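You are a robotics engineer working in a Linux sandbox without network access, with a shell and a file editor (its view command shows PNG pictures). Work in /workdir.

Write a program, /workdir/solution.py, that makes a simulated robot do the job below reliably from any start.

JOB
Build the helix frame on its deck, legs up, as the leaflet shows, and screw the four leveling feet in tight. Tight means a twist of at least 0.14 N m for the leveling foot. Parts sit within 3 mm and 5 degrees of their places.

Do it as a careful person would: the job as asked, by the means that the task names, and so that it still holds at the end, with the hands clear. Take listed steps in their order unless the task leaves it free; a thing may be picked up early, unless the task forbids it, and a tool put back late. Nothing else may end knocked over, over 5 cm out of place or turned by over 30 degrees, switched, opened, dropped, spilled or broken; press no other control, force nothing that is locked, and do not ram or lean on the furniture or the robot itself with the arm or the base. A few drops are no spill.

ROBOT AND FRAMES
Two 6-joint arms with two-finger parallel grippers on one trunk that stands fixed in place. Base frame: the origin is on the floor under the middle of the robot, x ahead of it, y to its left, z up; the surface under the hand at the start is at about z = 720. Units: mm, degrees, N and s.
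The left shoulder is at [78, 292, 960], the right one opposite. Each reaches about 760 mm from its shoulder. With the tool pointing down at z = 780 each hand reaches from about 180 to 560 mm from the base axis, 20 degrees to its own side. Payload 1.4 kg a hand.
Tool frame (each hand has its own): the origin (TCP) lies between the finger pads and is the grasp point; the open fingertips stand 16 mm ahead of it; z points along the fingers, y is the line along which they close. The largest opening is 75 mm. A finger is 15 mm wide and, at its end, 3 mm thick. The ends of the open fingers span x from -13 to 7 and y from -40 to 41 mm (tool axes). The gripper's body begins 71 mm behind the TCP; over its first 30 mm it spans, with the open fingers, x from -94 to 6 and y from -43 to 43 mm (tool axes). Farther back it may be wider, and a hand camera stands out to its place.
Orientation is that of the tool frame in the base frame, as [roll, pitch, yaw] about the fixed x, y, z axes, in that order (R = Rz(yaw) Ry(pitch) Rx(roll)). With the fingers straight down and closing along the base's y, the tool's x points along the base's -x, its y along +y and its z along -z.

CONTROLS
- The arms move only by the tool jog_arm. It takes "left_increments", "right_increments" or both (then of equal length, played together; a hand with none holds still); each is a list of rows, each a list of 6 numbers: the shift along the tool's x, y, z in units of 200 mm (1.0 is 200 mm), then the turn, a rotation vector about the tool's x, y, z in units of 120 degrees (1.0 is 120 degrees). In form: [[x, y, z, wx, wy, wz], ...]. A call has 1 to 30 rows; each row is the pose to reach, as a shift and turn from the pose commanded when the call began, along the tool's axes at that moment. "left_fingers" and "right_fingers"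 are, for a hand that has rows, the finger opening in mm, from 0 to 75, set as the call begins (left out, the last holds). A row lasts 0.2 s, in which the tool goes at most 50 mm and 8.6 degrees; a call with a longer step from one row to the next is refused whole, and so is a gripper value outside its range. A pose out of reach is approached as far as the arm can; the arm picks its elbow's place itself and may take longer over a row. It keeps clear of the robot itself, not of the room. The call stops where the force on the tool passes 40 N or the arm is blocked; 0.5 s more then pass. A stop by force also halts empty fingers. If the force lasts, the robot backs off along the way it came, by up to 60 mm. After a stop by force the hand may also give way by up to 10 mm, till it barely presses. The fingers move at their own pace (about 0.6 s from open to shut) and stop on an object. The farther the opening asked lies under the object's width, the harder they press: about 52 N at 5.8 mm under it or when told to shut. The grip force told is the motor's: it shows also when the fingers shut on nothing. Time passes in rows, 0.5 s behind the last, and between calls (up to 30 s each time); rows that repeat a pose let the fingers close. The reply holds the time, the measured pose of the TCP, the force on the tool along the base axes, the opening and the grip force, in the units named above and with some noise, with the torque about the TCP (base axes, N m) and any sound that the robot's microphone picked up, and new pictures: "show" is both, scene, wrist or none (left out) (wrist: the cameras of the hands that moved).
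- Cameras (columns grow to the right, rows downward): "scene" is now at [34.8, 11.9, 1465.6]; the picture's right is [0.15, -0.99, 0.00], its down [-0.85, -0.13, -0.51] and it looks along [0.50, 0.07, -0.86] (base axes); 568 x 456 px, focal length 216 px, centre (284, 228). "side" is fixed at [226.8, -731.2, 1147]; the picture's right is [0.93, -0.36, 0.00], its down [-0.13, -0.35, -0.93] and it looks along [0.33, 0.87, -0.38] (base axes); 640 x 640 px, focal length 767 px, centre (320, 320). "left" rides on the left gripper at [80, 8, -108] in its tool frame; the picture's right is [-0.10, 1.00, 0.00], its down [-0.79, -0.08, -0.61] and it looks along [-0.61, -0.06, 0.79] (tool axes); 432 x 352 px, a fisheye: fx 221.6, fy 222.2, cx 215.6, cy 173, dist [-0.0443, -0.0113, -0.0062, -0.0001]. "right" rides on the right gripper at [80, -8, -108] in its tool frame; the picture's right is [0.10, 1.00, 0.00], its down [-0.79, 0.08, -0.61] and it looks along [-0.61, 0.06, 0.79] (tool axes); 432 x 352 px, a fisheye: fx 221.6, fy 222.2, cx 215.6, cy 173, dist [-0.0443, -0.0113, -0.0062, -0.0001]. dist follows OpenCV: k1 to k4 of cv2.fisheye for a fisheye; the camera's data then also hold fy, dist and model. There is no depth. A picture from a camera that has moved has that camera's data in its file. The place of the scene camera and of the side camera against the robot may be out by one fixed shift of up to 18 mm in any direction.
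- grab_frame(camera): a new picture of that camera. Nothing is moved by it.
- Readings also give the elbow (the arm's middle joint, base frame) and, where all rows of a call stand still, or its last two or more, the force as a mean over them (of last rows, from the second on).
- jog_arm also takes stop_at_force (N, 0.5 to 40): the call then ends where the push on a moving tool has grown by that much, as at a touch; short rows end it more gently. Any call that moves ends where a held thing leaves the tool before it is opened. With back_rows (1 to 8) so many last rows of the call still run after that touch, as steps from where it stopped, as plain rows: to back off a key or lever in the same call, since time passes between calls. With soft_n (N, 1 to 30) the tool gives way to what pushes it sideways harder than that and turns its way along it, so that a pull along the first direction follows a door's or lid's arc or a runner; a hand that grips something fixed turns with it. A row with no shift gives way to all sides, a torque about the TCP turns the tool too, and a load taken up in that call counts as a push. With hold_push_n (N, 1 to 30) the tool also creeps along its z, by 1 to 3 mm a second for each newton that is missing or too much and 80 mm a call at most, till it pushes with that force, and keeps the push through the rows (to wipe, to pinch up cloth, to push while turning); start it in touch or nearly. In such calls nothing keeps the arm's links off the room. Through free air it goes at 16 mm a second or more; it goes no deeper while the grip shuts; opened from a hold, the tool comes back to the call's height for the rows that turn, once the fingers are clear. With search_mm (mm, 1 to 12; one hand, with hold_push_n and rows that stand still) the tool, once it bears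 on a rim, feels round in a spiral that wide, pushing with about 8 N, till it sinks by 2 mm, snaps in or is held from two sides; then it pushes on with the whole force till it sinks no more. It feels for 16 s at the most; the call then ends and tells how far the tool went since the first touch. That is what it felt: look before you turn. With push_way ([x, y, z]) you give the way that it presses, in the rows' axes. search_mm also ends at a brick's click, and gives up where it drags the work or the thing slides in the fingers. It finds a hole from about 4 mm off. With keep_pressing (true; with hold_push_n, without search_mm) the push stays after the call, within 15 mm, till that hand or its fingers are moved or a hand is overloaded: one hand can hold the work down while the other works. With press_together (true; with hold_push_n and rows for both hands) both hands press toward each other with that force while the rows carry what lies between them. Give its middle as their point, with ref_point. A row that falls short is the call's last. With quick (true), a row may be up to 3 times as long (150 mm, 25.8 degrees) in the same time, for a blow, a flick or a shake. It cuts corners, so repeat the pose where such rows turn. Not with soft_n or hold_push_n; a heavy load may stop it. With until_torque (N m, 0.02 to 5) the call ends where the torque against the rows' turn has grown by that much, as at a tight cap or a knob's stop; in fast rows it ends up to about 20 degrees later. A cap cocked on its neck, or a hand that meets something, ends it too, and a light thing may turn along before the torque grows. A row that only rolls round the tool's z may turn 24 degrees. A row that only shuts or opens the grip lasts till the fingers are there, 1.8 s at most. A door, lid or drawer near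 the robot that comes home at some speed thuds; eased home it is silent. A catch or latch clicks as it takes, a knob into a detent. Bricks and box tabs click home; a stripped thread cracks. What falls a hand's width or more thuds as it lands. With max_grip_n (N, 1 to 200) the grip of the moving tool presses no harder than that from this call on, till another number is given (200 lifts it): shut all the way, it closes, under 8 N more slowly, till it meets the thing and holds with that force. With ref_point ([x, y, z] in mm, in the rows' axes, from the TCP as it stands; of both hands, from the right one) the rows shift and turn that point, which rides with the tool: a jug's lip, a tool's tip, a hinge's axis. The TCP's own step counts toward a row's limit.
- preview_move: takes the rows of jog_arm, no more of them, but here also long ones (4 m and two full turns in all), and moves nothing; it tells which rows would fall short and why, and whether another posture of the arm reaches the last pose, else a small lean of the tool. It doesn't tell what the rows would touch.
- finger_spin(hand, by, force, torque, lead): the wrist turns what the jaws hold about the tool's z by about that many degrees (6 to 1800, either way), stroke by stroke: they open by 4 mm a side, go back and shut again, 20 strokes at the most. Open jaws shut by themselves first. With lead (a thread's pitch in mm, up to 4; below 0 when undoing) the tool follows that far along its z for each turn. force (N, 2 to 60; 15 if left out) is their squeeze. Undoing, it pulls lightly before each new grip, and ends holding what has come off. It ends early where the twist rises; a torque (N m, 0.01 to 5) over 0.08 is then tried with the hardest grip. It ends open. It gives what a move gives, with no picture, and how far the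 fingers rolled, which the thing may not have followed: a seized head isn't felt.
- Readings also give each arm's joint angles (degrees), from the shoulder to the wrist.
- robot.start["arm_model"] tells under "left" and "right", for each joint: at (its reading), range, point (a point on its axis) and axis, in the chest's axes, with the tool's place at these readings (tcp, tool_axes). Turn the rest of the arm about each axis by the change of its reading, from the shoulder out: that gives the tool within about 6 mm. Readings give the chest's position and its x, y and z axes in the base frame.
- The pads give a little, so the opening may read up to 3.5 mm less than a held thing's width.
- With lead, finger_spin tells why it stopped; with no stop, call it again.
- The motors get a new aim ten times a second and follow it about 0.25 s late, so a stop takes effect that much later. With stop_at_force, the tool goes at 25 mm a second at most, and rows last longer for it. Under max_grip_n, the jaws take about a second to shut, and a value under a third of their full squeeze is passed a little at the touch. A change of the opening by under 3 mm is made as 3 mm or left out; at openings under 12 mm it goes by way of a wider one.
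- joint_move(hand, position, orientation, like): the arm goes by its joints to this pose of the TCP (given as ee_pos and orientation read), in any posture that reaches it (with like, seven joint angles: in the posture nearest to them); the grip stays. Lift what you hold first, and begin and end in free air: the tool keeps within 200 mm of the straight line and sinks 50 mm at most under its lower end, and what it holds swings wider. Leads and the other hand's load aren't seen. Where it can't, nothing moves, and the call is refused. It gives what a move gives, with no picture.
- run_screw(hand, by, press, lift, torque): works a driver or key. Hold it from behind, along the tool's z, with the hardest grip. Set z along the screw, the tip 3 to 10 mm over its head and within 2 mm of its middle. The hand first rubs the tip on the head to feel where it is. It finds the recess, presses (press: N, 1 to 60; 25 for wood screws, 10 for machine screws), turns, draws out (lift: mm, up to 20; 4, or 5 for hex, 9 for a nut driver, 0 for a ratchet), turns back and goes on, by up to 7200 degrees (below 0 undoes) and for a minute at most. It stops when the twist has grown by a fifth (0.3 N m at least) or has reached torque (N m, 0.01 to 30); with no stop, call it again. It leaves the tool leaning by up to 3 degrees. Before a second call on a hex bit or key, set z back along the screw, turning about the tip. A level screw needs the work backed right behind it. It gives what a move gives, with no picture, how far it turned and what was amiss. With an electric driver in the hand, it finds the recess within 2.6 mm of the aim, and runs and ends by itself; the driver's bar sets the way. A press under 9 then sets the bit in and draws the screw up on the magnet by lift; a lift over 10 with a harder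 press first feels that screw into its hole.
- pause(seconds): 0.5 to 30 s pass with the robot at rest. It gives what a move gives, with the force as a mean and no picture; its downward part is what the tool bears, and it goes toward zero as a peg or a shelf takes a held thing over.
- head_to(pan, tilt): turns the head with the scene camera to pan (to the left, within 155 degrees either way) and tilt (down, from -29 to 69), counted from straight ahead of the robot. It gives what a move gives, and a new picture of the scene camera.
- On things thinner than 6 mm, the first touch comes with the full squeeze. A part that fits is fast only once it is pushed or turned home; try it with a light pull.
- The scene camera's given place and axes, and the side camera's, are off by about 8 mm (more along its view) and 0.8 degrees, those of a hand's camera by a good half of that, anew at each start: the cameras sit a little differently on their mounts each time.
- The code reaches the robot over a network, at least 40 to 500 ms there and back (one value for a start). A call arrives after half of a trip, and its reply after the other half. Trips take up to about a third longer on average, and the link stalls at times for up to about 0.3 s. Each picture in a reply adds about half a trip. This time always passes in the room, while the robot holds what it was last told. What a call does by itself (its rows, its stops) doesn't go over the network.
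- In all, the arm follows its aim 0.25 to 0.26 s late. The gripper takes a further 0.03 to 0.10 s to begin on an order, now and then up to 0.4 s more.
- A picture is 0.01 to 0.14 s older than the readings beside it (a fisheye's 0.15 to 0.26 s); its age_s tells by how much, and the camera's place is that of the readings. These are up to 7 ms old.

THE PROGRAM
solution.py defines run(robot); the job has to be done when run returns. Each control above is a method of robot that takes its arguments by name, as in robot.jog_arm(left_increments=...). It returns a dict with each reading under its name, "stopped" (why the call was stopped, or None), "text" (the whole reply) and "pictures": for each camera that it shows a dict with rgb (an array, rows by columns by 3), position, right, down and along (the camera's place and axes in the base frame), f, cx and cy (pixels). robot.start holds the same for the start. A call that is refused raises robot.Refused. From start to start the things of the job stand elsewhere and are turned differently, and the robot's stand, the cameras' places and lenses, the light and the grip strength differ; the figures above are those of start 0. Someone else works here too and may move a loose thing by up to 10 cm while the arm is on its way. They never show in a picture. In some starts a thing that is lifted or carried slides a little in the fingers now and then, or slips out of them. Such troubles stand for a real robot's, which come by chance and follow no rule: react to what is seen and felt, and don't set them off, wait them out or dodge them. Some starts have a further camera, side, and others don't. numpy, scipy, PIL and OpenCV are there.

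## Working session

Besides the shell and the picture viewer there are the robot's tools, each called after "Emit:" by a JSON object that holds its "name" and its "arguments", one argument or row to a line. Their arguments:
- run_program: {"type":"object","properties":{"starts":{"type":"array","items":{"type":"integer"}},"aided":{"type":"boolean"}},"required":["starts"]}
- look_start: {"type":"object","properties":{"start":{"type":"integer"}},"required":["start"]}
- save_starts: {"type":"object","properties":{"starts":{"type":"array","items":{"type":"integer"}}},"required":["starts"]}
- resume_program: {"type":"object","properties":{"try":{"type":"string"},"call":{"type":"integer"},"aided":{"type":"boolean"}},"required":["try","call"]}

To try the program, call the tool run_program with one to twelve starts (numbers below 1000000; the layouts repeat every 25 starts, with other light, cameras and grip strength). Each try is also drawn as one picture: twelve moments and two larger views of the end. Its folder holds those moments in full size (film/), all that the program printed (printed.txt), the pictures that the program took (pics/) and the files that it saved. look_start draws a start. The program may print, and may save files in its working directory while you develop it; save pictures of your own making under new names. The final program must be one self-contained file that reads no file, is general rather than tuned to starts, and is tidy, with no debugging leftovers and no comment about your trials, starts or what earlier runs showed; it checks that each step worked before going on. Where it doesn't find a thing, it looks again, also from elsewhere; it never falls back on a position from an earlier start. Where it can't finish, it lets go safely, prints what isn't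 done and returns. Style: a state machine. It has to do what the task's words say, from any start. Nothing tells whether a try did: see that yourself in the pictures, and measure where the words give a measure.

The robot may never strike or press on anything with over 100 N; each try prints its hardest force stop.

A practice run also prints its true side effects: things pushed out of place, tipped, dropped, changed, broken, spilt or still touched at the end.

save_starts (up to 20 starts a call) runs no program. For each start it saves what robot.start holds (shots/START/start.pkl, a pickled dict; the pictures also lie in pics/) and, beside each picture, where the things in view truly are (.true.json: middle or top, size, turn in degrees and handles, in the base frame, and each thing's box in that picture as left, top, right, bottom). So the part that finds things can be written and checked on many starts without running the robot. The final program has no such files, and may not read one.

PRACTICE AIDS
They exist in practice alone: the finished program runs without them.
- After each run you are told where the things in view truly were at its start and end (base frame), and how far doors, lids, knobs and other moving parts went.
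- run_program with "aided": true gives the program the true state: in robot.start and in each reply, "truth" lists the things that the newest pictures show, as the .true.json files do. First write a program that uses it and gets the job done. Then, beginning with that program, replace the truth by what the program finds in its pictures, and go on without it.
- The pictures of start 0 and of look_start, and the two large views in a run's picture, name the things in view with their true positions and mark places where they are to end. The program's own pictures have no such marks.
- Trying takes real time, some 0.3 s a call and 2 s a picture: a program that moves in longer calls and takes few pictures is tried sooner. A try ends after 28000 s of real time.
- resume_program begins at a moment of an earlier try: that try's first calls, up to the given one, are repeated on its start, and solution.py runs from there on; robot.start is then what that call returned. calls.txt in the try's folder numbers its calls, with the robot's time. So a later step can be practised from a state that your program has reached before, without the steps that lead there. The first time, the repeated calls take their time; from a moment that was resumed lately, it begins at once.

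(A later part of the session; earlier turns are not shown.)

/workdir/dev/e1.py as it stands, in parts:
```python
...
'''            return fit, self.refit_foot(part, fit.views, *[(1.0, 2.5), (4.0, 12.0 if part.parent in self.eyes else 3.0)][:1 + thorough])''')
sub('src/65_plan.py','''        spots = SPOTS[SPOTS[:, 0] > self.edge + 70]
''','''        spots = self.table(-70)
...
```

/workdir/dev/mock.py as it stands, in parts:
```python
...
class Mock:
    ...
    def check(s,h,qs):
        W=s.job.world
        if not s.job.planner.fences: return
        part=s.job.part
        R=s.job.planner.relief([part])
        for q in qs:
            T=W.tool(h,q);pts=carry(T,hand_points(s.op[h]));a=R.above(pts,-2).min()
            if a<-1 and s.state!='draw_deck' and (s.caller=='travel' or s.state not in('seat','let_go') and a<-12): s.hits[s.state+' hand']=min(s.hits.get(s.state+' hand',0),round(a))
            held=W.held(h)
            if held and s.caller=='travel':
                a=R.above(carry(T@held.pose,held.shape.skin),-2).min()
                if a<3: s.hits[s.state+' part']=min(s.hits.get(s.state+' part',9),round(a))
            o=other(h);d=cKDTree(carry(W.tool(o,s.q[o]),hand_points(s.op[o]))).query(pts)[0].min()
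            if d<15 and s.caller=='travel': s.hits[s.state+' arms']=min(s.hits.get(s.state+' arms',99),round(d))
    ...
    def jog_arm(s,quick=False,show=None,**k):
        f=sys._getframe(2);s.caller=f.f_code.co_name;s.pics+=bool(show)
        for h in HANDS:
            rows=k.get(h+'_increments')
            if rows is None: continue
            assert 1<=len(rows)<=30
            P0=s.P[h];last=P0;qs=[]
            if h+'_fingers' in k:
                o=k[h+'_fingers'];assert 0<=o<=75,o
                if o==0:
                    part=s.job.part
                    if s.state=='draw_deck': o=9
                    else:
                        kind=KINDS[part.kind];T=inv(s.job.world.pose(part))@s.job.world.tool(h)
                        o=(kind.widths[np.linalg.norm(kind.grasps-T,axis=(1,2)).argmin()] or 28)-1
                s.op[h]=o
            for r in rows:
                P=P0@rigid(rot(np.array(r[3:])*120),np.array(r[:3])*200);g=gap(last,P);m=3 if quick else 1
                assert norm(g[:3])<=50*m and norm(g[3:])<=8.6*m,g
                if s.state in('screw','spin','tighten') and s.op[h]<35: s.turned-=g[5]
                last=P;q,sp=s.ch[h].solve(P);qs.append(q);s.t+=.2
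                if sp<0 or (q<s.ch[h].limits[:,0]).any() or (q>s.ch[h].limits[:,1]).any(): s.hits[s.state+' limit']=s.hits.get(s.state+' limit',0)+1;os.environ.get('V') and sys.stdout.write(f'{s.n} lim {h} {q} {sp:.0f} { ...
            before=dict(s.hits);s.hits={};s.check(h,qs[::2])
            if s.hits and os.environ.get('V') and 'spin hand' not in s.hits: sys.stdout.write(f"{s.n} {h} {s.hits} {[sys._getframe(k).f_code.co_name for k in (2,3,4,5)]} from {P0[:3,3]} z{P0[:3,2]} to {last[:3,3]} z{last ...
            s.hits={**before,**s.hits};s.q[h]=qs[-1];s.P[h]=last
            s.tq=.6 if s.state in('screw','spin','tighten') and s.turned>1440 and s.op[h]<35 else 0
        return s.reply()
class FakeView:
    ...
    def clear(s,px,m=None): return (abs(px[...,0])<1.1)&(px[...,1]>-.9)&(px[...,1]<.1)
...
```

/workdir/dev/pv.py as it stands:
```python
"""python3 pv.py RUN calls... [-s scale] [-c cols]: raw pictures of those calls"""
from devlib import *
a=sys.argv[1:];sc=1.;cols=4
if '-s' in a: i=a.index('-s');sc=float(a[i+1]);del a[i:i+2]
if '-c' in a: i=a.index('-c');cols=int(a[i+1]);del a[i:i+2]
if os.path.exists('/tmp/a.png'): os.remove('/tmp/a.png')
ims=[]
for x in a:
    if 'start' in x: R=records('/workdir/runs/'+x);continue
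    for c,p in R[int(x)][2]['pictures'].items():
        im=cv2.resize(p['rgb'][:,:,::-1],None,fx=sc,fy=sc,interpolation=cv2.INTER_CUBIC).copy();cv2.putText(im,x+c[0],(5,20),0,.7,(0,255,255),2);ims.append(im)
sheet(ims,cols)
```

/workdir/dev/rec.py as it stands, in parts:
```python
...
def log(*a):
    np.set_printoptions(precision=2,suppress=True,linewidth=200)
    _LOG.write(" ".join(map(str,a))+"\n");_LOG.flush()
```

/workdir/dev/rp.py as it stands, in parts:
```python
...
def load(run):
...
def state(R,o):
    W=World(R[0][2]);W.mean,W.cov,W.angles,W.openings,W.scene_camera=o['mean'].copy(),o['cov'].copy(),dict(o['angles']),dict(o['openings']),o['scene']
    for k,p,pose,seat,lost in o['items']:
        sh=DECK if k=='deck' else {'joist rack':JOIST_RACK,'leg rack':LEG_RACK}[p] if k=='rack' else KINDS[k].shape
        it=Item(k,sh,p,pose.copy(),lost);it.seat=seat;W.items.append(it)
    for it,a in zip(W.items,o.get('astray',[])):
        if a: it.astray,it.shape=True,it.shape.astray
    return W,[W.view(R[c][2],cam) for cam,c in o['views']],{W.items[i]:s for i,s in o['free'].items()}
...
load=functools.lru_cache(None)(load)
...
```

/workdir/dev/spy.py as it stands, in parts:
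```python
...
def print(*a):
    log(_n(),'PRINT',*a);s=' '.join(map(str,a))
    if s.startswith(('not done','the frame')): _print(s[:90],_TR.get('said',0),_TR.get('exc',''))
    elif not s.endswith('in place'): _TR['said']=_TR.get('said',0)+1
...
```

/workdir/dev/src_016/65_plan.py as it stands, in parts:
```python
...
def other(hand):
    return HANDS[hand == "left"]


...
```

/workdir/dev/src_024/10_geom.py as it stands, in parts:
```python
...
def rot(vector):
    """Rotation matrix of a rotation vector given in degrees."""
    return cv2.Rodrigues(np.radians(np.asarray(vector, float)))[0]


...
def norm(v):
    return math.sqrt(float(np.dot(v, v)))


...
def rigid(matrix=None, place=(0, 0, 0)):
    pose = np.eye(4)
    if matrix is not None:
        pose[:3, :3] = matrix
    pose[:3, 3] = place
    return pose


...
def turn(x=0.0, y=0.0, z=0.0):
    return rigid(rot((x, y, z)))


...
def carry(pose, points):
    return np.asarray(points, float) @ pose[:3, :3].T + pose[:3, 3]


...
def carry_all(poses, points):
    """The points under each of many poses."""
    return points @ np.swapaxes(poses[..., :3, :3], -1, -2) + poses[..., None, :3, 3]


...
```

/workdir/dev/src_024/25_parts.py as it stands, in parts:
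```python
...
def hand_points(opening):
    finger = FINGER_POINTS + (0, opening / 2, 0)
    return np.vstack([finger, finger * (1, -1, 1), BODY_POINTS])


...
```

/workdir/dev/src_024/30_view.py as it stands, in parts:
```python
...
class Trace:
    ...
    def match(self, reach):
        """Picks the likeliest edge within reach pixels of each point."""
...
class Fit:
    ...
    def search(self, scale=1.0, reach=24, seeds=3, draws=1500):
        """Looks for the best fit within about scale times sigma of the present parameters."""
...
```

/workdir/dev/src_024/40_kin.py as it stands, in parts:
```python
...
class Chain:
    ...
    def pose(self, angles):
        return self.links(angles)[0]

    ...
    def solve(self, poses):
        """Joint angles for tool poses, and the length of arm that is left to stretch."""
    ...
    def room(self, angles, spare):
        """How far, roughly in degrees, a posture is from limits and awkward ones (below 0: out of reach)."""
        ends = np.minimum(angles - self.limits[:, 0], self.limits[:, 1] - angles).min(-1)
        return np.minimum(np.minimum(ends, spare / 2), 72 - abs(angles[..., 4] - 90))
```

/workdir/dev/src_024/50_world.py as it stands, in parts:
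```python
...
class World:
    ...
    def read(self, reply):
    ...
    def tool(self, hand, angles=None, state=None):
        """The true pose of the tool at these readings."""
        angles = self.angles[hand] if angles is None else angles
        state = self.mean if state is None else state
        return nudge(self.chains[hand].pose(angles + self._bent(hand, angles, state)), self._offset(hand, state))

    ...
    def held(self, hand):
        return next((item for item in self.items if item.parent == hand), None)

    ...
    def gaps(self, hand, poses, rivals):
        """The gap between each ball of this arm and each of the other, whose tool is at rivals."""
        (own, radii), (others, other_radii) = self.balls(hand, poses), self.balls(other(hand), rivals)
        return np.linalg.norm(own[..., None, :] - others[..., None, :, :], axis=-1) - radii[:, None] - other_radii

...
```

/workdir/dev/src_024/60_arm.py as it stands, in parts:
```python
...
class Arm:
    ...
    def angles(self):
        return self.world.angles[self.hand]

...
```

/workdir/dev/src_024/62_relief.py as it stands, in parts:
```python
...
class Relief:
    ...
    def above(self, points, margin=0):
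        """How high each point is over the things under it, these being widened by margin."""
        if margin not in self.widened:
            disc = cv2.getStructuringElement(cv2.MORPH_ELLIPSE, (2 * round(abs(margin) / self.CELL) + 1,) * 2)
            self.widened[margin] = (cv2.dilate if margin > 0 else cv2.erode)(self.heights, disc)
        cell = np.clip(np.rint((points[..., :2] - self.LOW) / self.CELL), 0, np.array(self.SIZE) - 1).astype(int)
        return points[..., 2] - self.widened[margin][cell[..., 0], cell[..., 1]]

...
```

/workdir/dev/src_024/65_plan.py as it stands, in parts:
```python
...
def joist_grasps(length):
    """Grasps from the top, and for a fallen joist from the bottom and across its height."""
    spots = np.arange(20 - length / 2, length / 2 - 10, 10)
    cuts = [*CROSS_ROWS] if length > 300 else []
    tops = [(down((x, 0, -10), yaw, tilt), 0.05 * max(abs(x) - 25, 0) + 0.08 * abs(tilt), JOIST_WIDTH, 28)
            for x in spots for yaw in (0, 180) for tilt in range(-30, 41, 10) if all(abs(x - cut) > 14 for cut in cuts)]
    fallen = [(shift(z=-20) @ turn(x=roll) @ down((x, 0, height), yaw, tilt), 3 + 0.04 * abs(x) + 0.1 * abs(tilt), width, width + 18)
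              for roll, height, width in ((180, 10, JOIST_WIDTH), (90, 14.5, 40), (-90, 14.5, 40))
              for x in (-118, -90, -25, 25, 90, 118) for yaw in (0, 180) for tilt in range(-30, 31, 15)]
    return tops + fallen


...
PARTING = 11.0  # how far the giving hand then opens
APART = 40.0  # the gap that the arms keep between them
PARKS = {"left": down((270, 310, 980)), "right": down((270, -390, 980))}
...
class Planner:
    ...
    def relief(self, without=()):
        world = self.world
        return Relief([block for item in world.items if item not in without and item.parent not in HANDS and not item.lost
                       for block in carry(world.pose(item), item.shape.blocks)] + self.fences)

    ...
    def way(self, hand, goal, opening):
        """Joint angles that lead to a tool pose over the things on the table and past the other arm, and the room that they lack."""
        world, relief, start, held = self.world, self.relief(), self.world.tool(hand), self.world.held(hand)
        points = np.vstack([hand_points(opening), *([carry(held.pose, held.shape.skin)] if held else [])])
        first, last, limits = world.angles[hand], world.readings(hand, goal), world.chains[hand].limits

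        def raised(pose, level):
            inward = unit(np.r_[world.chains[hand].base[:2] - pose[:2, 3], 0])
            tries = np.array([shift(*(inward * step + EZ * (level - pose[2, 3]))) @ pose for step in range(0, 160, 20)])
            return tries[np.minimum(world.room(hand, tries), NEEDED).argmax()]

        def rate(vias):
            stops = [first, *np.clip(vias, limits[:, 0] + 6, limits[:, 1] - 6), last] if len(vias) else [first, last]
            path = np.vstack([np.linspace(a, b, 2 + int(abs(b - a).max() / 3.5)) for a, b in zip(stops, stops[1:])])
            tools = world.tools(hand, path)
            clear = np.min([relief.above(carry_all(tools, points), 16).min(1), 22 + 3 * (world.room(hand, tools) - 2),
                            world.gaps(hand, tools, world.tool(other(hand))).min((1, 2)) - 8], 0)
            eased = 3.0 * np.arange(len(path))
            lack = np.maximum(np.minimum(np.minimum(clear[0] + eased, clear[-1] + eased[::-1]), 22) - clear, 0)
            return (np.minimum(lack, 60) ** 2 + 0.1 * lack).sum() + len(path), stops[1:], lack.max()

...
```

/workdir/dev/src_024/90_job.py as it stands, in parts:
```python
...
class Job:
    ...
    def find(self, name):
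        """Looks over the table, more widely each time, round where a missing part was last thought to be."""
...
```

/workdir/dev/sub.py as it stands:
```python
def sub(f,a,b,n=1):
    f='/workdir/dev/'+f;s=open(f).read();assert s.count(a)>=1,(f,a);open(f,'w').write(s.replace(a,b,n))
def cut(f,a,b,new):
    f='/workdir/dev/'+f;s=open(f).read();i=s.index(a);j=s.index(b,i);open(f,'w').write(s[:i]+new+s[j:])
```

View /workdir/runs/024_start190/film.png

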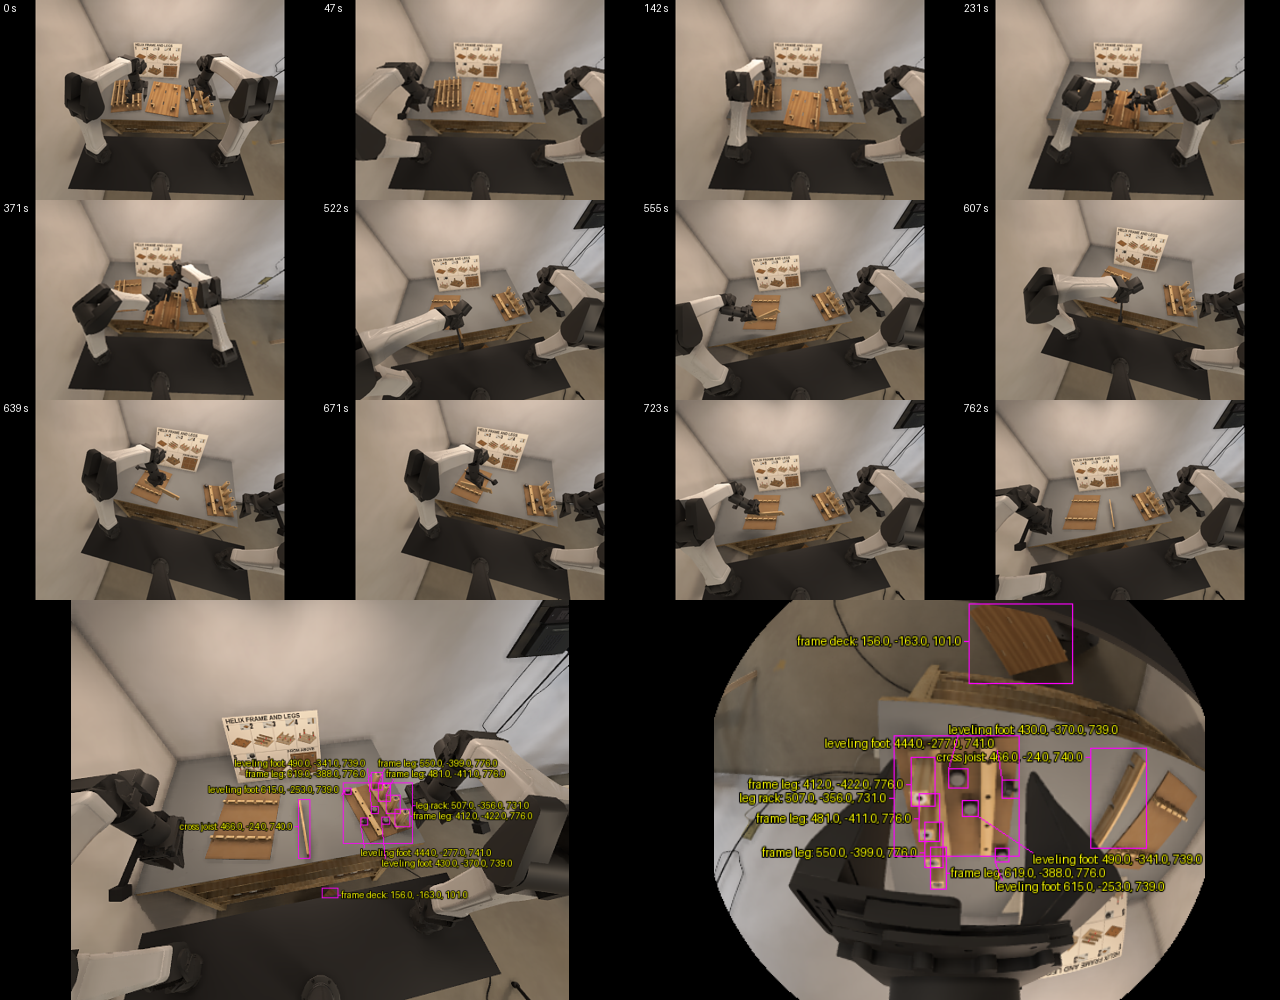

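```bash
cd /workdir/dev; cat > t1.py <<'E'
from rp import *
R,O=load('024_start190')
for n in [142,143,144,145,146,147,148,149,150,151]:
    name,k,r=R[n]
    if 'left_ee_pos' not in r: continue
    print(n,name,{a:(len(v) if isinstance(v,list) else v) for a,v in k.items()},r['stopped'],r['clock'])
    print('    L',np.array(r['left_ee_pos']),np.array(r['left_orientation']),np.array(r['left_joint angles']),np.array(r['left_contact_force']))
    print('    R',np.array(r['right_ee_pos']),np.array(r['right_orientation']),np.array(r['right_joint angles']))
print(R[149][2]['text'])
o=next(o for o in O if o['n']==146);W,V,F=state(R,o)
W.read(R[148][2]);ch=W.chains['left'];P0=ch.pose(W.angles['left'])
for k,row in enumerate(R[149][1]['left_increments']):
    P=P0@rigid(rot(np.array(row[3:])*120),np.array(row[:3])*200);q=ch.solve(P)[0]
    print(k+1,P[:3,3],P[:3,2],q)
print(ch.limits)
E
python3 t1.py
```

```text
142 jog_arm {'show': 'wrist', 'left_increments': 12} None 428.1
    L [286.4 -40.8 832. ] [176.2  22.3  79.9] [ 55.3  27.3   0.  105.5  28.4  77.3 -42. ] [-0.7  0.  -1.2]
    R [ 361.5 -162.   919.9] [178.8  47.1 -69. ] [   9.    21.7    0.    97.8   74.8   44.6 -108.6]
144 jog_arm {'right_increments': 18} None 434.0
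    L [286.5 -41.2 832.4] [176.2  22.4  79.8] [ 55.3  27.3   0.  105.4  28.4  77.3 -42. ] [-0.1  1.3 -0.5]
    R [ 279.3 -388.8  980.8] [-178.1    0.6  178.6] [-17.9   0.3   0.  104.1  74.5  91.7 -16.5]
145 jog_arm {'left_fingers': 28.0, 'show': 'wrist', 'left_increments': 16} None 438.1
    L [502.2 366.8 841.7] [ 179.5    4.3 -173.6] [-8.3 50.7  0.  62.8 62.2 90.3 -1.9] [-0.7 -0.2 -0.2]
    R [ 279.1 -388.7  980.7] [-178.1    0.6  178.6] [-17.9   0.2   0.  104.1  74.5  91.7 -16.5]
146 jog_arm {'show': 'wrist', 'left_increments': 28} None 444.8
    L [497.8 368.5 765. ] [ 178.4    3.2 -172.8] [-8.2 56.8  0.  69.6 50.4 91.6 -1. ] [-1.3 -0.7  0.4]
    R [ 278.8 -388.6  980.6] [-178.1    0.5  178.5] [-17.9   0.2   0.  104.2  74.5  91.7 -16.4]
147 jog_arm {'max_grip_n': 200, 'left_fingers': 0.0, 'left_increments': 3} None 446.6
    L [498.1 368.3 765.1] [ 178.4    3.2 -172.8] [-8.2 56.8  0.  69.6 50.3 91.6 -1. ] [-0.2 -0.4 -0.1]
    R [ 278.4 -388.6  980.4] [-178.1    0.5  178.5] [-17.9   0.2   0.  104.2  74.5  91.7 -16.4]
148 jog_arm {'left_increments': 14} None 450.3
    L [497.2 366.5 827.5] [ 178.7    2.8 -172.9] [-8.1 51.9  0.  64.  61.3 91.2 -1.1] [-0.5  0.3 -1. ]
    R [ 278.3 -388.6  980.4] [-178.1    0.5  178.5] [-17.9   0.2   0.  104.3  74.5  91.7 -16.4]
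149 jog_arm {'show': 'wrist', 'left_increments': 15} None 454.2
    L [485.6  35.7 853.3] [165.1  -0.8  88.6] [ 39.   51.7   0.   60.7  56.2  99.7 -53.5] [8.  0.6 1.7]
    R [ 278.2 -388.7  980.3] [-178.1    0.5  178.5] [-17.9   0.2   0.  104.3  74.5  91.7 -16.4]
150 joint_move {'hand': 'left', 'position': 3, 'orientation': 3, 'like': 7} None 455.5
    L [481.9  25.2 852.4] [165.3   0.6  87.3] [ 39.8  51.6   0.   60.8  55.5  98.4 -53.6] [-4.6  2.4 -0.9]
    R [ 278.2 -388.6  980.3] [-178.1    0.5  178.5] [-17.9   0.2   0.  104.3  74.5  91.7 -16.4]
151 jog_arm {'left_increments': 10} None 458.4
    L [480.5  25.1 900.1] [165.7   0.9  87. ] [ 39.8  50.4   0.   52.1  65.5  97.9 -53.9] [-3.8  3.6 -1.4]
    R [ 278.1 -388.7  980.3] [-178.1    0.5  178.5] [-17.9   0.1   0.  104.3  74.5  91.7 -16.4]
clock: 454.2
left_ee_pos: [485.6, 35.7, 853.3]
left_orientation: [165.1, -0.8, 88.6]
left_contact_force: [8.0, 0.6, 1.7]
left_mean force: [8.48, 1.46, 2.83]
left_torque: [-0.14, -0.37, 0.66]
left_opening: 8.7
left_grasp_force: 57.9
left_joint angles: [39.0, 51.7, 0.0, 60.7, 56.2, 99.7, -53.5]
left_elbow: [236.1, 157.0, 1123.9]
right_ee_pos: [278.2, -388.7, 980.3]
right_orientation: [-178.1, 0.5, 178.5]
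right_contact_force: [1.6, -0.7, 0.5]
right_mean force: [1.38, -0.37, 0.62]
right_torque: [0.04, -0.02, 0.03]
right_opening: 75.0
right_grasp_force: 0.1
right_joint angles: [-17.9, 0.2, 0.0, 104.3, 74.5, 91.7, -16.4]
right_elbow: [80.2, -306.0, 1224.0]
left joints allow a turn about the tool's z of: [60.0, -180.0]
chest position: [-0.1, 0.0, 959.9]
chest axes: [[1.0, 0.0, -0.0001], [0.0, 1.0, 0.0], [0.0001, 0.0, 1.0]]
head pan, tilt: [0.7, 58.4]
1 [500.82 340.03 827.28] [ 0.05  0.02 -1.  ] [-4.23 51.99 63.92 61.25 91.13 -5.33]
2 [503.12 313.32 827.07] [ 0.05  0.02 -1.  ] [-0.37 52.05 63.86 61.24 91.06 -9.63]
3 [504.07 286.43 826.89] [ 0.05  0.01 -1.  ] [  3.49  52.12  63.8   61.22  90.98 -13.92]
4 [503.65 259.36 826.73] [ 0.05  0.01 -1.  ] [  7.34  52.18  63.75  61.21  90.91 -18.22]
5 [501.81 232.15 826.59] [ 0.05  0.   -1.  ] [ 11.2   52.24  63.69  61.2   90.83 -22.52]
6 [498.52 204.85 826.47] [ 0.05 -0.   -1.  ] [ 15.06  52.29  63.63  61.18  90.76 -26.81]
7 [493.73 177.49 826.38] [ 0.05 -0.01 -1.  ] [ 18.91  52.35  63.56  61.17  90.69 -31.11]
8 [487.39 150.14 826.3 ] [ 0.05 -0.01 -1.  ] [ 22.77  52.41  63.5   61.16  90.62 -35.4 ]
9 [479.45 122.86 826.25] [ 0.05 -0.01 -1.  ] [ 26.63  52.46  63.43  61.15  90.56 -39.7 ]
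10 [469.86  95.74 826.21] [ 0.05 -0.02 -1.  ] [ 30.49  52.51  63.36  61.15  90.49 -44.  ]
11 [458.55  68.86 826.19] [ 0.05 -0.02 -1.  ] [ 34.34  52.57  63.29  61.14  90.43 -48.29]
12 [445.5   42.33 826.19] [ 0.05 -0.03 -1.  ] [ 38.2   52.62  63.22  61.13  90.37 -52.59]
13 [430.66  16.26 826.21] [ 0.04 -0.03 -1.  ] [ 42.06  52.67  63.15  61.13  90.31 -56.88]
14 [430.66  16.26 826.21] [ 0.04 -0.03 -1.  ] [ 42.06  52.67  63.15  61.13  90.31 -56.88]
15 [430.66  16.26 826.21] [ 0.04 -0.03 -1.  ] [ 42.06  52.67  63.15  61.13  90.31 -56.88]
[[-148.  173.]
 [ -88.  118.]
 [   2.  175.]
 [ -88.   88.]
 [   2.  178.]
 [-118.  118.]]
```

```bash
cd /workdir/dev; python3 pv.py 024_start190 142 145 146 149 153 155 -s 1.3 -c 3; grep -n "pull" ../runs/024_start190/log.txt; ls ../runs/024_start190/film
```

```text
23:  pull 314.0 [523.8 -30.1] -9.7 [-104.8 0.0 0.0]
27:  pull 314.0 [423.0 -24.7] -8.8 [0.0 0.0 0.0]
00_0s.png
01_47s.png
02_142s.png
03_231s.png
04_371s.png
05_522s.png
06_555s.png
07_607s.png
08_639s.png
09_671s.png
10_723s.png
11_762s.png
```

View /tmp/a.png

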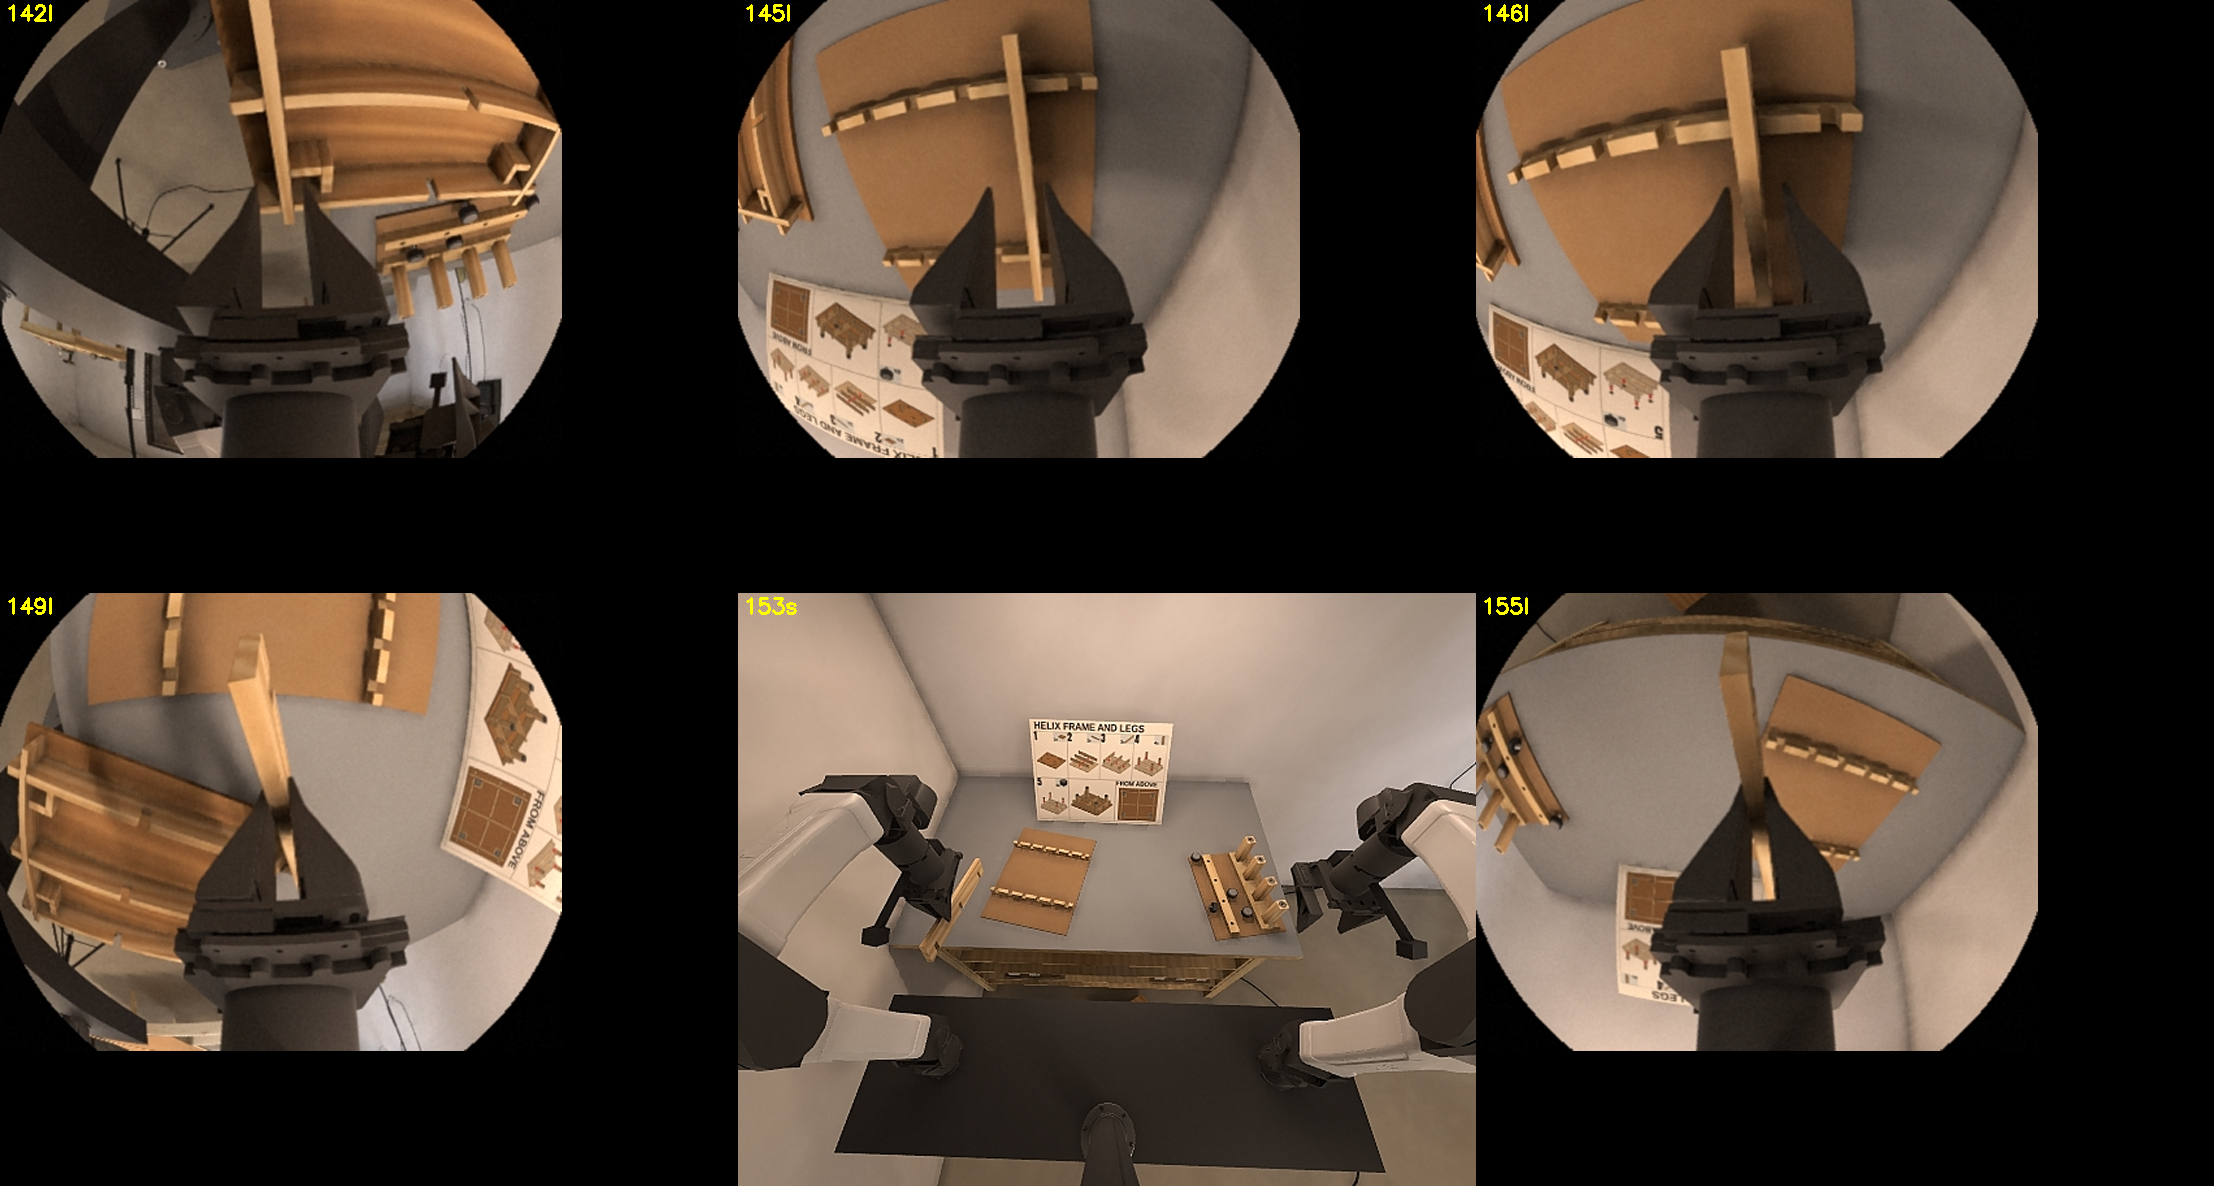

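```bash
cd /workdir/dev; cat > t4.py <<'E'
import glob,re,sys,os
import numpy as np
tot={}
for f in sorted(glob.glob('/workdir/runs/0[12][0-9]_*/log.txt')):
    if f.split('/')[3]<'016': continue
    L=open(f).read().split('\n');st='';g=''
    for i,l in enumerate(L):
        m=re.match(r'\d+ == (\w+)',l)
        if m:
            st=m[1]
            if st=='take': g=l[l.find('grasp'):l.find('axis')]
        m=re.search(r'\| (long joist|cross joist|leg) [\d./]+ d\[([^\]]*)\](.*)',l)
        if m and st in('bring','seat') and (m[1]!='leg' or 'z779' not in l):
            d=np.array(m[2].split(),float);tot[m[1],st]=tot.get((m[1],st),0)+1
            if abs(d[:3]).max()>5 or abs(d[3:]).max()>4: print(f.split('/')[3],l.split()[0],st,m[1],d,m[3][:60],g)
print(tot)
E
python3 t4.py
```

```text
016_start55 69 bring long joist [ -0.1   0.1 -10.3   0.    0.3  -0.2]  T est-true [0.2 -0.6 -0.5] z808 tilt 1/0 vs [71] grasp [0.0 0.0 -1.0 -20.0 0.0 -10.0
016_start55 86 bring long joist [-6.5  0.1 -3.3  0.  -3.1 -0.1]  T est-true [-0.5 2.2 27.3] z783 tilt 11/2 vs [45] grasp [0.0 0.0 -1.0 -20.0 0.0 -10.0
016_start55 88 bring long joist [-5.8 -0.  -4.3  0.   0.7  0. ]  T est-true [-0.8 6.9 23.2] z788 tilt 12/1 vs [52] grasp [0.0 0.0 -1.0 -20.0 0.0 -10.0
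016_start58 71 bring long joist [-0.2  0.2 -6.6 -0.   1.  -0.2]  T est-true [-0.3 0.5 4.5] z803 tilt 1/1 vs [49] grasp [0.0 0.0 -1.0 -20.0 0.0 -10.0
016_start60 70 bring long joist [-0.4  0.1 -6.7 -0.   1.  -0.1]  T est-true [1.1 0.9 -0.1] z806 tilt 1/1 vs [21] grasp [0.3 0.0 -0.9 -40.0 0.0 -10.0
016_start67 74 bring long joist [-0.8  0.1 -6.4 -0.   0.7 -0.2]  T est-true [0.0 -0.0 1.6] z806 tilt 1/1 vs [68] grasp [0.0 0.0 -1.0 -20.0 0.0 -10.0
016_start72 76 bring long joist [ 0.5  0.1 -7.  -0.   0.3  0. ]  T est-true [0.5 0.5 1.3] z808 tilt 1/1 vs [54] grasp [-0.0 0.0 -1.0 -20.0 0.0 -10.0
016_start75 89 bring cross joist [ 1.9  0.  -4.7 -0.   4.7  0. ]  T est-true [1.0 0.7 1.3] z816 tilt 5/5 vs [17] grasp [0.3 0.0 -0.9 -40.0 0.0 -10.0
018_start0 53 bring long joist [-10.8  -0.   -0.6  -0.    0.2  -0.1]  T est-true [0.0 0.4 0.5] z816 tilt 0/0 vs [105] grasp 157 w9.0 [-0.2 0.0 -1.0 20.0 0.0 -10.0] 
018_start11 87 bring long joist [ 0.4  0.  -8.3  0.1  3.3 -0.1]  T est-true [-0.2 1.3 -0.4] z807 tilt 3/3 vs [100] grasp 138 w9.0 [0.0 0.0 -1.0 -20.0 0.0 -10.0] 
018_start12 119 bring long joist [ 8.6  0.1 -5.   0.  -4.5 -0.1]  T est-true [0.2 0.3 -2.7] z813 tilt 1/4 vs [68] grasp 144 w9.0 [-0.0 0.0 -1.0 -20.0 0.0 -10.0] 
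018_start14 71 bring long joist [ 3.9 -0.  -5.8  0.   3.3 -0.1]  T est-true [0.4 -2.4 -6.5] z809 tilt 1/4 vs [82] grasp 138 w9.0 [0.0 0.0 -1.0 -20.0 0.0 -10.0] 
018_start14 159 bring cross joist [-20.1  -0.1   0.5  -0.    0.4  -0. ]  T est-true [0.3 -0.0 -0.0] z820 tilt 179/1 vs [84] grasp 326 w9.0 [-0.0 0.0 1.0 -25.0 -0.0 -30.0] 
018_start16 69 bring long joist [ 1.2  0.  -5.9 -0.   3.3 -0.1]  T est-true [1.2 0.8 -5.1] z805 tilt 2/4 vs [103] grasp 138 w9.0 [0.0 0.0 -1.0 -20.0 0.0 -10.0] 
018_start22 266 bring leg [-0.6 -0.  -8.3 -0.  -1.9  0. ]  T est-true [-1.6 0.4 2.4] z819 tilt 1/1 vs [66] grasp 4 w24.0 [0.3 0.0 -1.0 -3.2 0.0 -17.7] 
018_start4 91 bring leg [-2.8  0.1 -1.2  0.  -4.7 -0. ]  T est-true [-0.5 0.4 0.0] z836 tilt 4/4 vs [37] grasp 3 w24.0 [0.0 0.0 -1.0 -2.0 0.0 -17.0] 
018_start6 125 bring long joist [ 2.9  0.2 -3.8  0.   6.8 -0.5]  T est-true [0.5 -0.6 0.2] z809 tilt 6/6 vs [71] grasp 138 w9.0 [0.0 0.0 -1.0 -20.0 0.0 -10.0] 
018_start6 158 bring long joist [ 2.4  0.  -1.4  0.1  6.6 -0.1]  T est-true [-0.1 -0.4 -0.6] z816 tilt 6/6 vs [56] grasp 138 w9.0 [0.0 0.0 -1.0 -20.0 0.0 -10.0] 
018_start6 233 bring long joist [ 9.4 -0.1  9.   0.   6.1  0. ]  T est-true [0.1 0.7 0.5] z827 tilt 6/6 vs [61] grasp 138 w9.0 [0.0 0.0 -1.0 -20.0 0.0 -10.0] 
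018_start6 266 bring long joist [ 1.   0.  12.2  0.   6.5 -0. ]  T est-true [-0.0 -0.4 0.0] z827 tilt 7/7 vs [74] grasp 138 w9.0 [0.0 0.0 -1.0 -20.0 0.0 -10.0] 
019_start108 136 bring cross joist [-1.1 -0.1 -4.  -0.  -4.4 -0. ]  T est-true [0.1 0.2 0.7] z817 tilt 5/5 vs [131] grasp 193 w9.0 [0.0 0.0 -1.0 30.0 0.0 -10.0] 
019_start115 91 bring cross joist [-6.3 -0.1 -4.8 -0.   2.9  0.1]  T est-true [1.9 8.9 0.2] z843 tilt 4/4 vs [62] grasp 114 w9.0 [0.0 0.0 -1.0 -30.0 0.0 -10.0] 
019_start115 106 bring cross joist [ 9.8 -0.1 -2.1 -0.1  0.4 -0.2]  T est-true [-0.7 -0.4 0.4] z820 tilt 1/1 vs [100] grasp 217 w9.0 [-0.6 0.0 -0.8 40.0 0.0 -10.0] 
019_start117 181 bring leg [  0.2  -0.1 -11.2  -0.    2.7   0. ]  T est-true [1.4 -2.1 -1.9] z837 tilt 2/2 vs [51] grasp 5 w24.0 [0.5 0.0 -0.9 -4.2 0.0 -18.7] 
019_start117 185 bring leg [-1.9  0.   4.2  0.1 -4.7 -0. ]  T est-true [0.1 -0.6 1.2] z830 tilt 2/3 vs [74] grasp 5 w24.0 [0.5 0.0 -0.9 -4.2 0.0 -18.7] 
019_start120 55 bring long joist [-2.1  0.2 -6.3  0.  -4.3 -0.2]  T est-true [0.3 -0.4 0.2] z812 tilt 5/5 vs [75] grasp 160 w9.0 [-0.3 0.0 -0.9 30.0 0.0 -10.0] 
019_start122 125 bring cross joist [  1.9  -0.  -10.2   0.1   7.4  -0. ]  T est-true [-0.4 0.0 -0.1] z811 tilt 8/8 vs [59] grasp 117 w9.0 [0.5 0.0 -0.9 -30.0 0.0 -10.0] 
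019_start122 231 bring leg [ -1.6  -0.  -13.5  -0.   -2.7  -0. ]  T est-true [-0.7 0.1 -0.7] z826 tilt 2/2 vs [44] grasp 3 w24.0 [0.0 0.0 -1.0 -2.0 0.0 -17.0] 
020_start136 59 bring long joist [ 5.1  0.  -8.5  0.   2.4 -0. ]  T est-true [0.4 -4.4 -0.9] z816 tilt 2/2 vs [108] grasp 139 w9.0 [0.2 0.0 -1.0 -20.0 0.0 -10.0] 
020_start146 156 bring cross joist [  1.1  -0.  -21.7   0.    4.4  -0. ]  T est-true [-0.9 0.2 -6.3] z805 tilt 1/5 vs [137] grasp 87 w9.0 [0.2 0.0 -1.0 -50.0 0.0 -10.0] 
020_start146 160 bring cross joist [-2.   0.1  6.9  0.1 -3.6 -0. ]  T est-true [-0.8 0.4 0.3] z812 tilt 2/3 vs [156] grasp 87 w9.0 [0.2 0.0 -1.0 -50.0 0.0 -10.0] 
023_start164 186 bring leg [-1.3  0.  -6.9  0.   1.5  0. ]  T est-true [1.0 -0.5 1.2] z836 tilt 2/2 vs [52] grasp 3 w24.0 [0.0 0.0 -1.0 -2.0 0.0 -17.0] 
023_start164 209 bring leg [-3.3 -0.1  0.1 -0.1 -4.5  0. ]  T est-true [-0.4 -0.3 2.8] z843 tilt 5/5 vs [24] grasp 3 w24.0 [0.0 0.0 -1.0 -2.0 0.0 -17.0] 
023_start169 51 bring long joist [ -0.3  -0.  -21.5   0.    4.2   0. ]  T est-true [0.4 1.1 -0.5] z795 tilt 4/4 vs [79] grasp 126 w9.0 [0.0 0.0 -1.0 -30.0 0.0 -10.0] 
023_start169 73 bring long joist [  2.7  -0.1 -19.2   0.   -1.   -0.1]  T est-true [0.0 -0.9 2.6] z788 tilt 1/1 vs [43] grasp 138 w9.0 [0.0 0.0 -1.0 -20.0 0.0 -10.0] 
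023_start171 44 bring long joist [ 0.8  0.  -6.  -0.   4.1 -0.1]  T est-true [-0.4 0.7 0.4] z805 tilt 5/5 vs [70] grasp 127 w9.0 [0.2 0.0 -1.0 -30.0 0.0 -10.0] 
023_start179 92 bring cross joist [  2.   -0.1 -16.8   0.    9.7   0.1]  T est-true [-0.2 0.4 -0.2] z840 tilt 9/9 vs [34] grasp 128 w9.0 [0.0 0.0 -1.0 -20.0 0.0 -10.0] 
023_start179 212 bring leg [-1.8  0.  -9.   0.  -2.3  0. ]  T est-true [-0.2 0.6 -7.9] z836 tilt 2/2 vs [41] grasp 3 w24.0 [0.0 0.0 -1.0 -2.0 0.0 -17.0] 
023_start179 216 bring leg [-0.3  0.   8.5  0.  -0.8 -0. ]  T est-true [-1.3 0.5 0.6] z844 tilt 1/1 vs [46] grasp 3 w24.0 [0.0 0.0 -1.0 -2.0 0.0 -17.0] 
024_start180 53 bring long joist [-5.9  0.1  0.1  0.1  0.2 -0.1]  T est-true [-0.4 -0.7 -0.2] z814 tilt 1/1 vs [161] grasp 141 w9.0 [0.5 0.0 -0.9 -20.0 0.0 -10.0] 
024_start182 74 bring long joist [ 2.1  0.  -5.9  0.   4.7 -0.1]  T est-true [0.2 0.1 0.1] z809 tilt 4/4 vs [72] grasp 126 w9.0 [0.0 0.0 -1.0 -30.0 0.0 -10.0] 
024_start192 254 bring leg [-4.1  0.  -1.   0.  -6.6  0. ]  T est-true [-0.6 -0.1 1.9] z842 tilt 8/8 vs [28] grasp 3 w24.0 [0.0 0.0 -1.0 -2.0 0.0 -17.0] 
024_start194 182 bring cross joist [  1.3   0.  -16.2   0.   -2.6  -0.1]  T est-true [0.6 -0.1 0.5] z795 tilt 2/2 vs [41] grasp 193 w9.0 [0.0 0.0 -1.0 30.0 0.0 -10.0] 
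024_start195 187 bring cross joist [ 11.8  -0.  -18.3   0.   15.4   0.1]  T est-true [9.5 -0.1 -1.5] z793 tilt 14/15 vs [49] grasp 101 w9.0 [0.2 0.0 -1.0 -40.0 0.0 -10.0] 
024_start195 191 bring cross joist [-10.   -0.   -0.5   0.   -0.3   0.1]  T est-true [-1.2 0.1 0.4] z811 tilt 1/1 vs [100] grasp 101 w9.0 [0.2 0.0 -1.0 -40.0 0.0 -10.0] 
{('long joist', 'bring'): 297, ('long joist', 'seat'): 564, ('cross joist', 'bring'): 267, ('cross joist', 'seat'): 421, ('leg', 'bring'): 311, ('leg', 'seat'): 353}
```

```bash
cd /workdir/dev; python3 - <<'E'
from sub import *
sub('src/65_plan.py','''        points = np.vstack([hand_points(opening), *([carry(held.pose, held.shape.skin)] if held else [])])
''','''        bodies = [hand_points(opening)] + [carry(turn(y=pivot) @ held.pose, held.shape.skin) for pivot in (0, -PIVOT, PIVOT) if held]
''')
cut('src/65_plan.py','            clear = np.min([relief.above(carry_all(tools, points), 16).min(1), 22 + 3','            return (np.minimum(lack, 60)','''            clear = np.array([*(relief.above(carry_all(tools, body), 16).min(1) for body in bodies), 22 + 3 * (world.room(hand, tools) - 2),
                              world.gaps(hand, tools, world.tool(other(hand))).min((1, 2)) - 8])
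            eased = 3.0 * np.arange(len(path))
            lack = (np.minimum(np.minimum(clear[:, :1] + eased, clear[:, -1:] + eased[::-1]), 22) - clear).max(0).clip(0)
''')
sub('src/65_plan.py','APART = 40.0','PIVOT = 15.0  # how far a carried part may turn as it slides in the fingers\nAPART = 40.0')
sub('src/65_plan.py','0.05 * max(abs(x) - 25, 0)','0.08 * max(abs(x) - 20, 0)')
sub('mock.py',"""                if a<3: s.hits[s.state+' part']""","""                if held.kind.endswith('joist'):
                    b=min(R.above(carry(T@turn(y=p)@held.pose,held.shape.skin),0).min() for p in(-15,15));ends=[W.tool(h,e)[:2,3] for e in (s.q0,qs[-1])]
                    if b<5 and min(norm(T[:2,3]-e) for e in ends)>25: s.hits[s.state+' swung']=min(s.hits.get(s.state+' swung',9),round(b))
                if a<3: s.hits[s.state+' part']""")
sub('mock.py',"P0=s.P[h];last=P0;qs=[]","P0=s.P[h];last=P0;qs=[];s.q0=s.q[h]")
sub('mock.py',"s.check(h,qs[::2])","s.check(h,qs[::-2][::-1])")
E
(python3 mock.py 0 2 4 6 8 10 12 14 16 18 20 22 24 > /tmp/m1.txt &  python3 mock.py 1 3 5 7 9 11 13 15 17 19 21 23 > /tmp/m2.txt; wait); sort -n /tmp/m1.txt /tmp/m2.txt | cut -c1-230
```

```text
0 t=1428 calls=663 pics=371 cpu=25 lL16 lL16 lL16 cL14 cL14 cL14 gL7 gR13 gR15 gR16 fL12 fR14 fR16 fR16 {} [('choose', 8), ('bring', 6), ('spin', 2)] []
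1 t=1632 calls=754 pics=417 cpu=29 lLr5 lR16 lL14 lL16 cLr0 cR10 cL13 cL14 gR13 gR15 gR10 gR16 fRp-0H fRp4H fR13 fR15 {} [('choose', 9), ('bring', 6), ('hand_over', 3)] []
2 t=1403 calls=658 pics=367 cpu=23 lR14 lL16 lL16 cL4 cL14 cL16! gR13 gR16 gR16 gR16 fR6 fR14 fR16 fR16 {} [('choose', 7), ('bring', 6), ('spin', 2)] []
3 t=1477 calls=693 pics=388 cpu=23 lR8 lL14 lL15 cLr5 cR15 cL12 cL14 gR8 gR13 gR16 gR16 fR10 fR10 fR16 fR16 {} [('bring', 7), ('choose', 6), ('spin', 2)] []
4 t=1528 calls=696 pics=388 cpu=28 lL11 lL14 lL16 cLr6 cR16 cL15 cL16 gR13 gR16 gR16 gR16 fRp4H fRp4H fR7 fR16 {} [('choose', 9), ('bring', 5), ('hand_over', 3)] []
5 t=1511 calls=690 pics=386 cpu=27 lL16 lL16 lL16 cL11 cL14 cL14 gRr7 gL16 gR13 gR15 gR16 fRp4H fR10 fR15 fR16 {} [('choose', 8), ('bring', 7), ('spin', 2)] []
6 t=1382 calls=639 pics=353 cpu=25 lL16 lL16 lL16! cL11 cL16 cL16 gR10 gR16 gR16 gR16! fR14 fR16 fR16 fR16! {} [('choose', 7), ('bring', 6), ('spin', 2)] []
7 t=1479 calls=681 pics=386 cpu=29 lL15 lL16! lL16 cLr6 cR16 cL14 cL15 gR13 gR16 gR16 gR16 fR14 fR14 fR14 fRd-19L fR14 {'bring swung': 4} [('choose', 10), ('bring', 8), ('study', 2)] []
8 t=1514 calls=689 pics=382 cpu=30 lL14! lR15 lL16 cLr6 cR16 cL14 cL16 gR15 gR16 gR16 gR16 fRp4H fRp4H fR13 fR16 {'bring swung': 3} [('choose', 10), ('bring', 6), ('hand_over', 3)] []
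9 t=1489 calls=688 pics=379 cpu=26 lR13 lL15 lL16 cL11 cL13 cL15! gR13 gR16 gR16 gR16 fRp2H fR15 fR16 fR16 {} [('choose', 7), ('bring', 6), ('spin', 2)] []
10 t=1502 calls=694 pics=387 cpu=29 lR14 lL14 lL16 cL11 cL13 cL14! gR13 gR16 gR16 gR16 fRp4H fR14 fR14 fRd-19L fR14 {} [('choose', 10), ('bring', 6), ('study', 2)] []
11 t=1434 calls=666 pics=374 cpu=23 lL14 lL14! lL16 cLr6 cR16 cL14 cL16 gR15 gR16 gR16 gR16 fR13 fR14 fR15 fR16 {'bring swung': 1} [('bring', 7), ('choose', 5), ('spin', 2)] []
12 t=1419 calls=658 pics=371 cpu=23 lL16 lL16 lL16 cL10 cL15 cL15 gR10 gR13 gR16 gR16 fR14 fR14 fR14 fR16 {} [('bring', 7), ('choose', 5), ('spin', 2)] []
13 t=1482 calls=690 pics=383 cpu=26 lL12 lL16 lL16 cL9 cL12 cL15 gR10 gR16 gR16 gR16 fRp4H fR12 fR14 fR15 {} [('choose', 7), ('bring', 6), ('spin', 2)] []
14 t=1411 calls=652 pics=365 cpu=26 lL15 lL16 lL16 cL10 cL16 cL16 gR10 gR15! gR16 gR16 fR2 fR15 fR16 fR16 {} [('choose', 8), ('bring', 7), ('spin', 2)] []
15 t=1518 calls=715 pics=400 cpu=26 lL14 lL16 lL16 cLr2 cR11 cL14 cL14 gR8 gR13 gR16 gR16 fR14 fR16 fR16 fR-50 {} [('choose', 9), ('bring', 6), ('spin', 3)] []
16 t=1413 calls=649 pics=357 cpu=26 lL16 lL16 lL16! cL11 cL16 cL16 gR10 gR15! gR16 gR16 fRp3H fR12 fR13 fR16! {} [('choose', 8), ('bring', 6), ('spin', 2)] []
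17 t=1543 calls=695 pics=388 cpu=31 lL15 lL16 lL16 cLr6 cR16 cL15 cL15 gR10 gR13 gR16 gR16 fRp4H fRp4H fR14 fR14 {} [('choose', 10), ('bring', 7), ('hand_over', 3)] []
18 t=1405 calls=647 pics=359 cpu=25 lL16! lL16 lL16 cL14 cL16 cL16 gR10 gR15! gR16 gR16 fR12 fL12 fR14 fR14 {} [('choose', 8), ('bring', 6), ('spin', 2)] []
19 t=1498 calls=689 pics=392 cpu=30 lL13 lL15 lL16 cLr6 cR16 cL15 cL16 gR13 gR15 gR16 gR16 fR14 fR15 fR16 fRd-19L fR14 {} [('choose', 10), ('bring', 7), ('take', 2)] []
20 t=1541 calls=722 pics=405 cpu=24 lLr-4 lR6 lL14 lL16 cLr5 cR15 cL12 cL13 gR13 gR15 gR10 gR16 fR10 fR13 fR15 fR16 {'bring swung': 4} [('bring', 7), ('choose', 6), ('take', 2)] []
21 t=1482 calls=695 pics=388 cpu=26 lR15 lL15 lL16 cLr3 cR13 cL13 cL13 gR13 gR16 gR16 gR16 fRp2H fR16 fR16 fR16 {} [('choose', 7), ('bring', 7), ('take', 2)] []
22 t=1561 calls=703 pics=391 cpu=29 lR14 lL15 lL16! cLr6 cR16 cLr6 cR16 cL15 gR13 gR15 gR16 gR16 fRp2H fRp4H fR12 fR16 {'bring swung': 3} [('choose', 9), ('bring', 6), ('hand_over', 3)] []
23 t=1455 calls=664 pics=369 cpu=26 lL11 lL16 lL16 cL15 cL16 cL16 gR9 gR13! gR16 gR16 fRp4H fR12 fR14 fR14 {} [('choose', 9), ('bring', 6), ('spin', 2)] []
24 t=1473 calls=679 pics=383 cpu=23 lL11 lL14 lL16! cLr6 cR16 cLr6 cR16 cL16 gR13 gR15 gR16 gR16 fR14 fR14 fR15 fR16 {'bring swung': 3} [('bring', 7), ('choose', 6), ('take', 2)] []
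```

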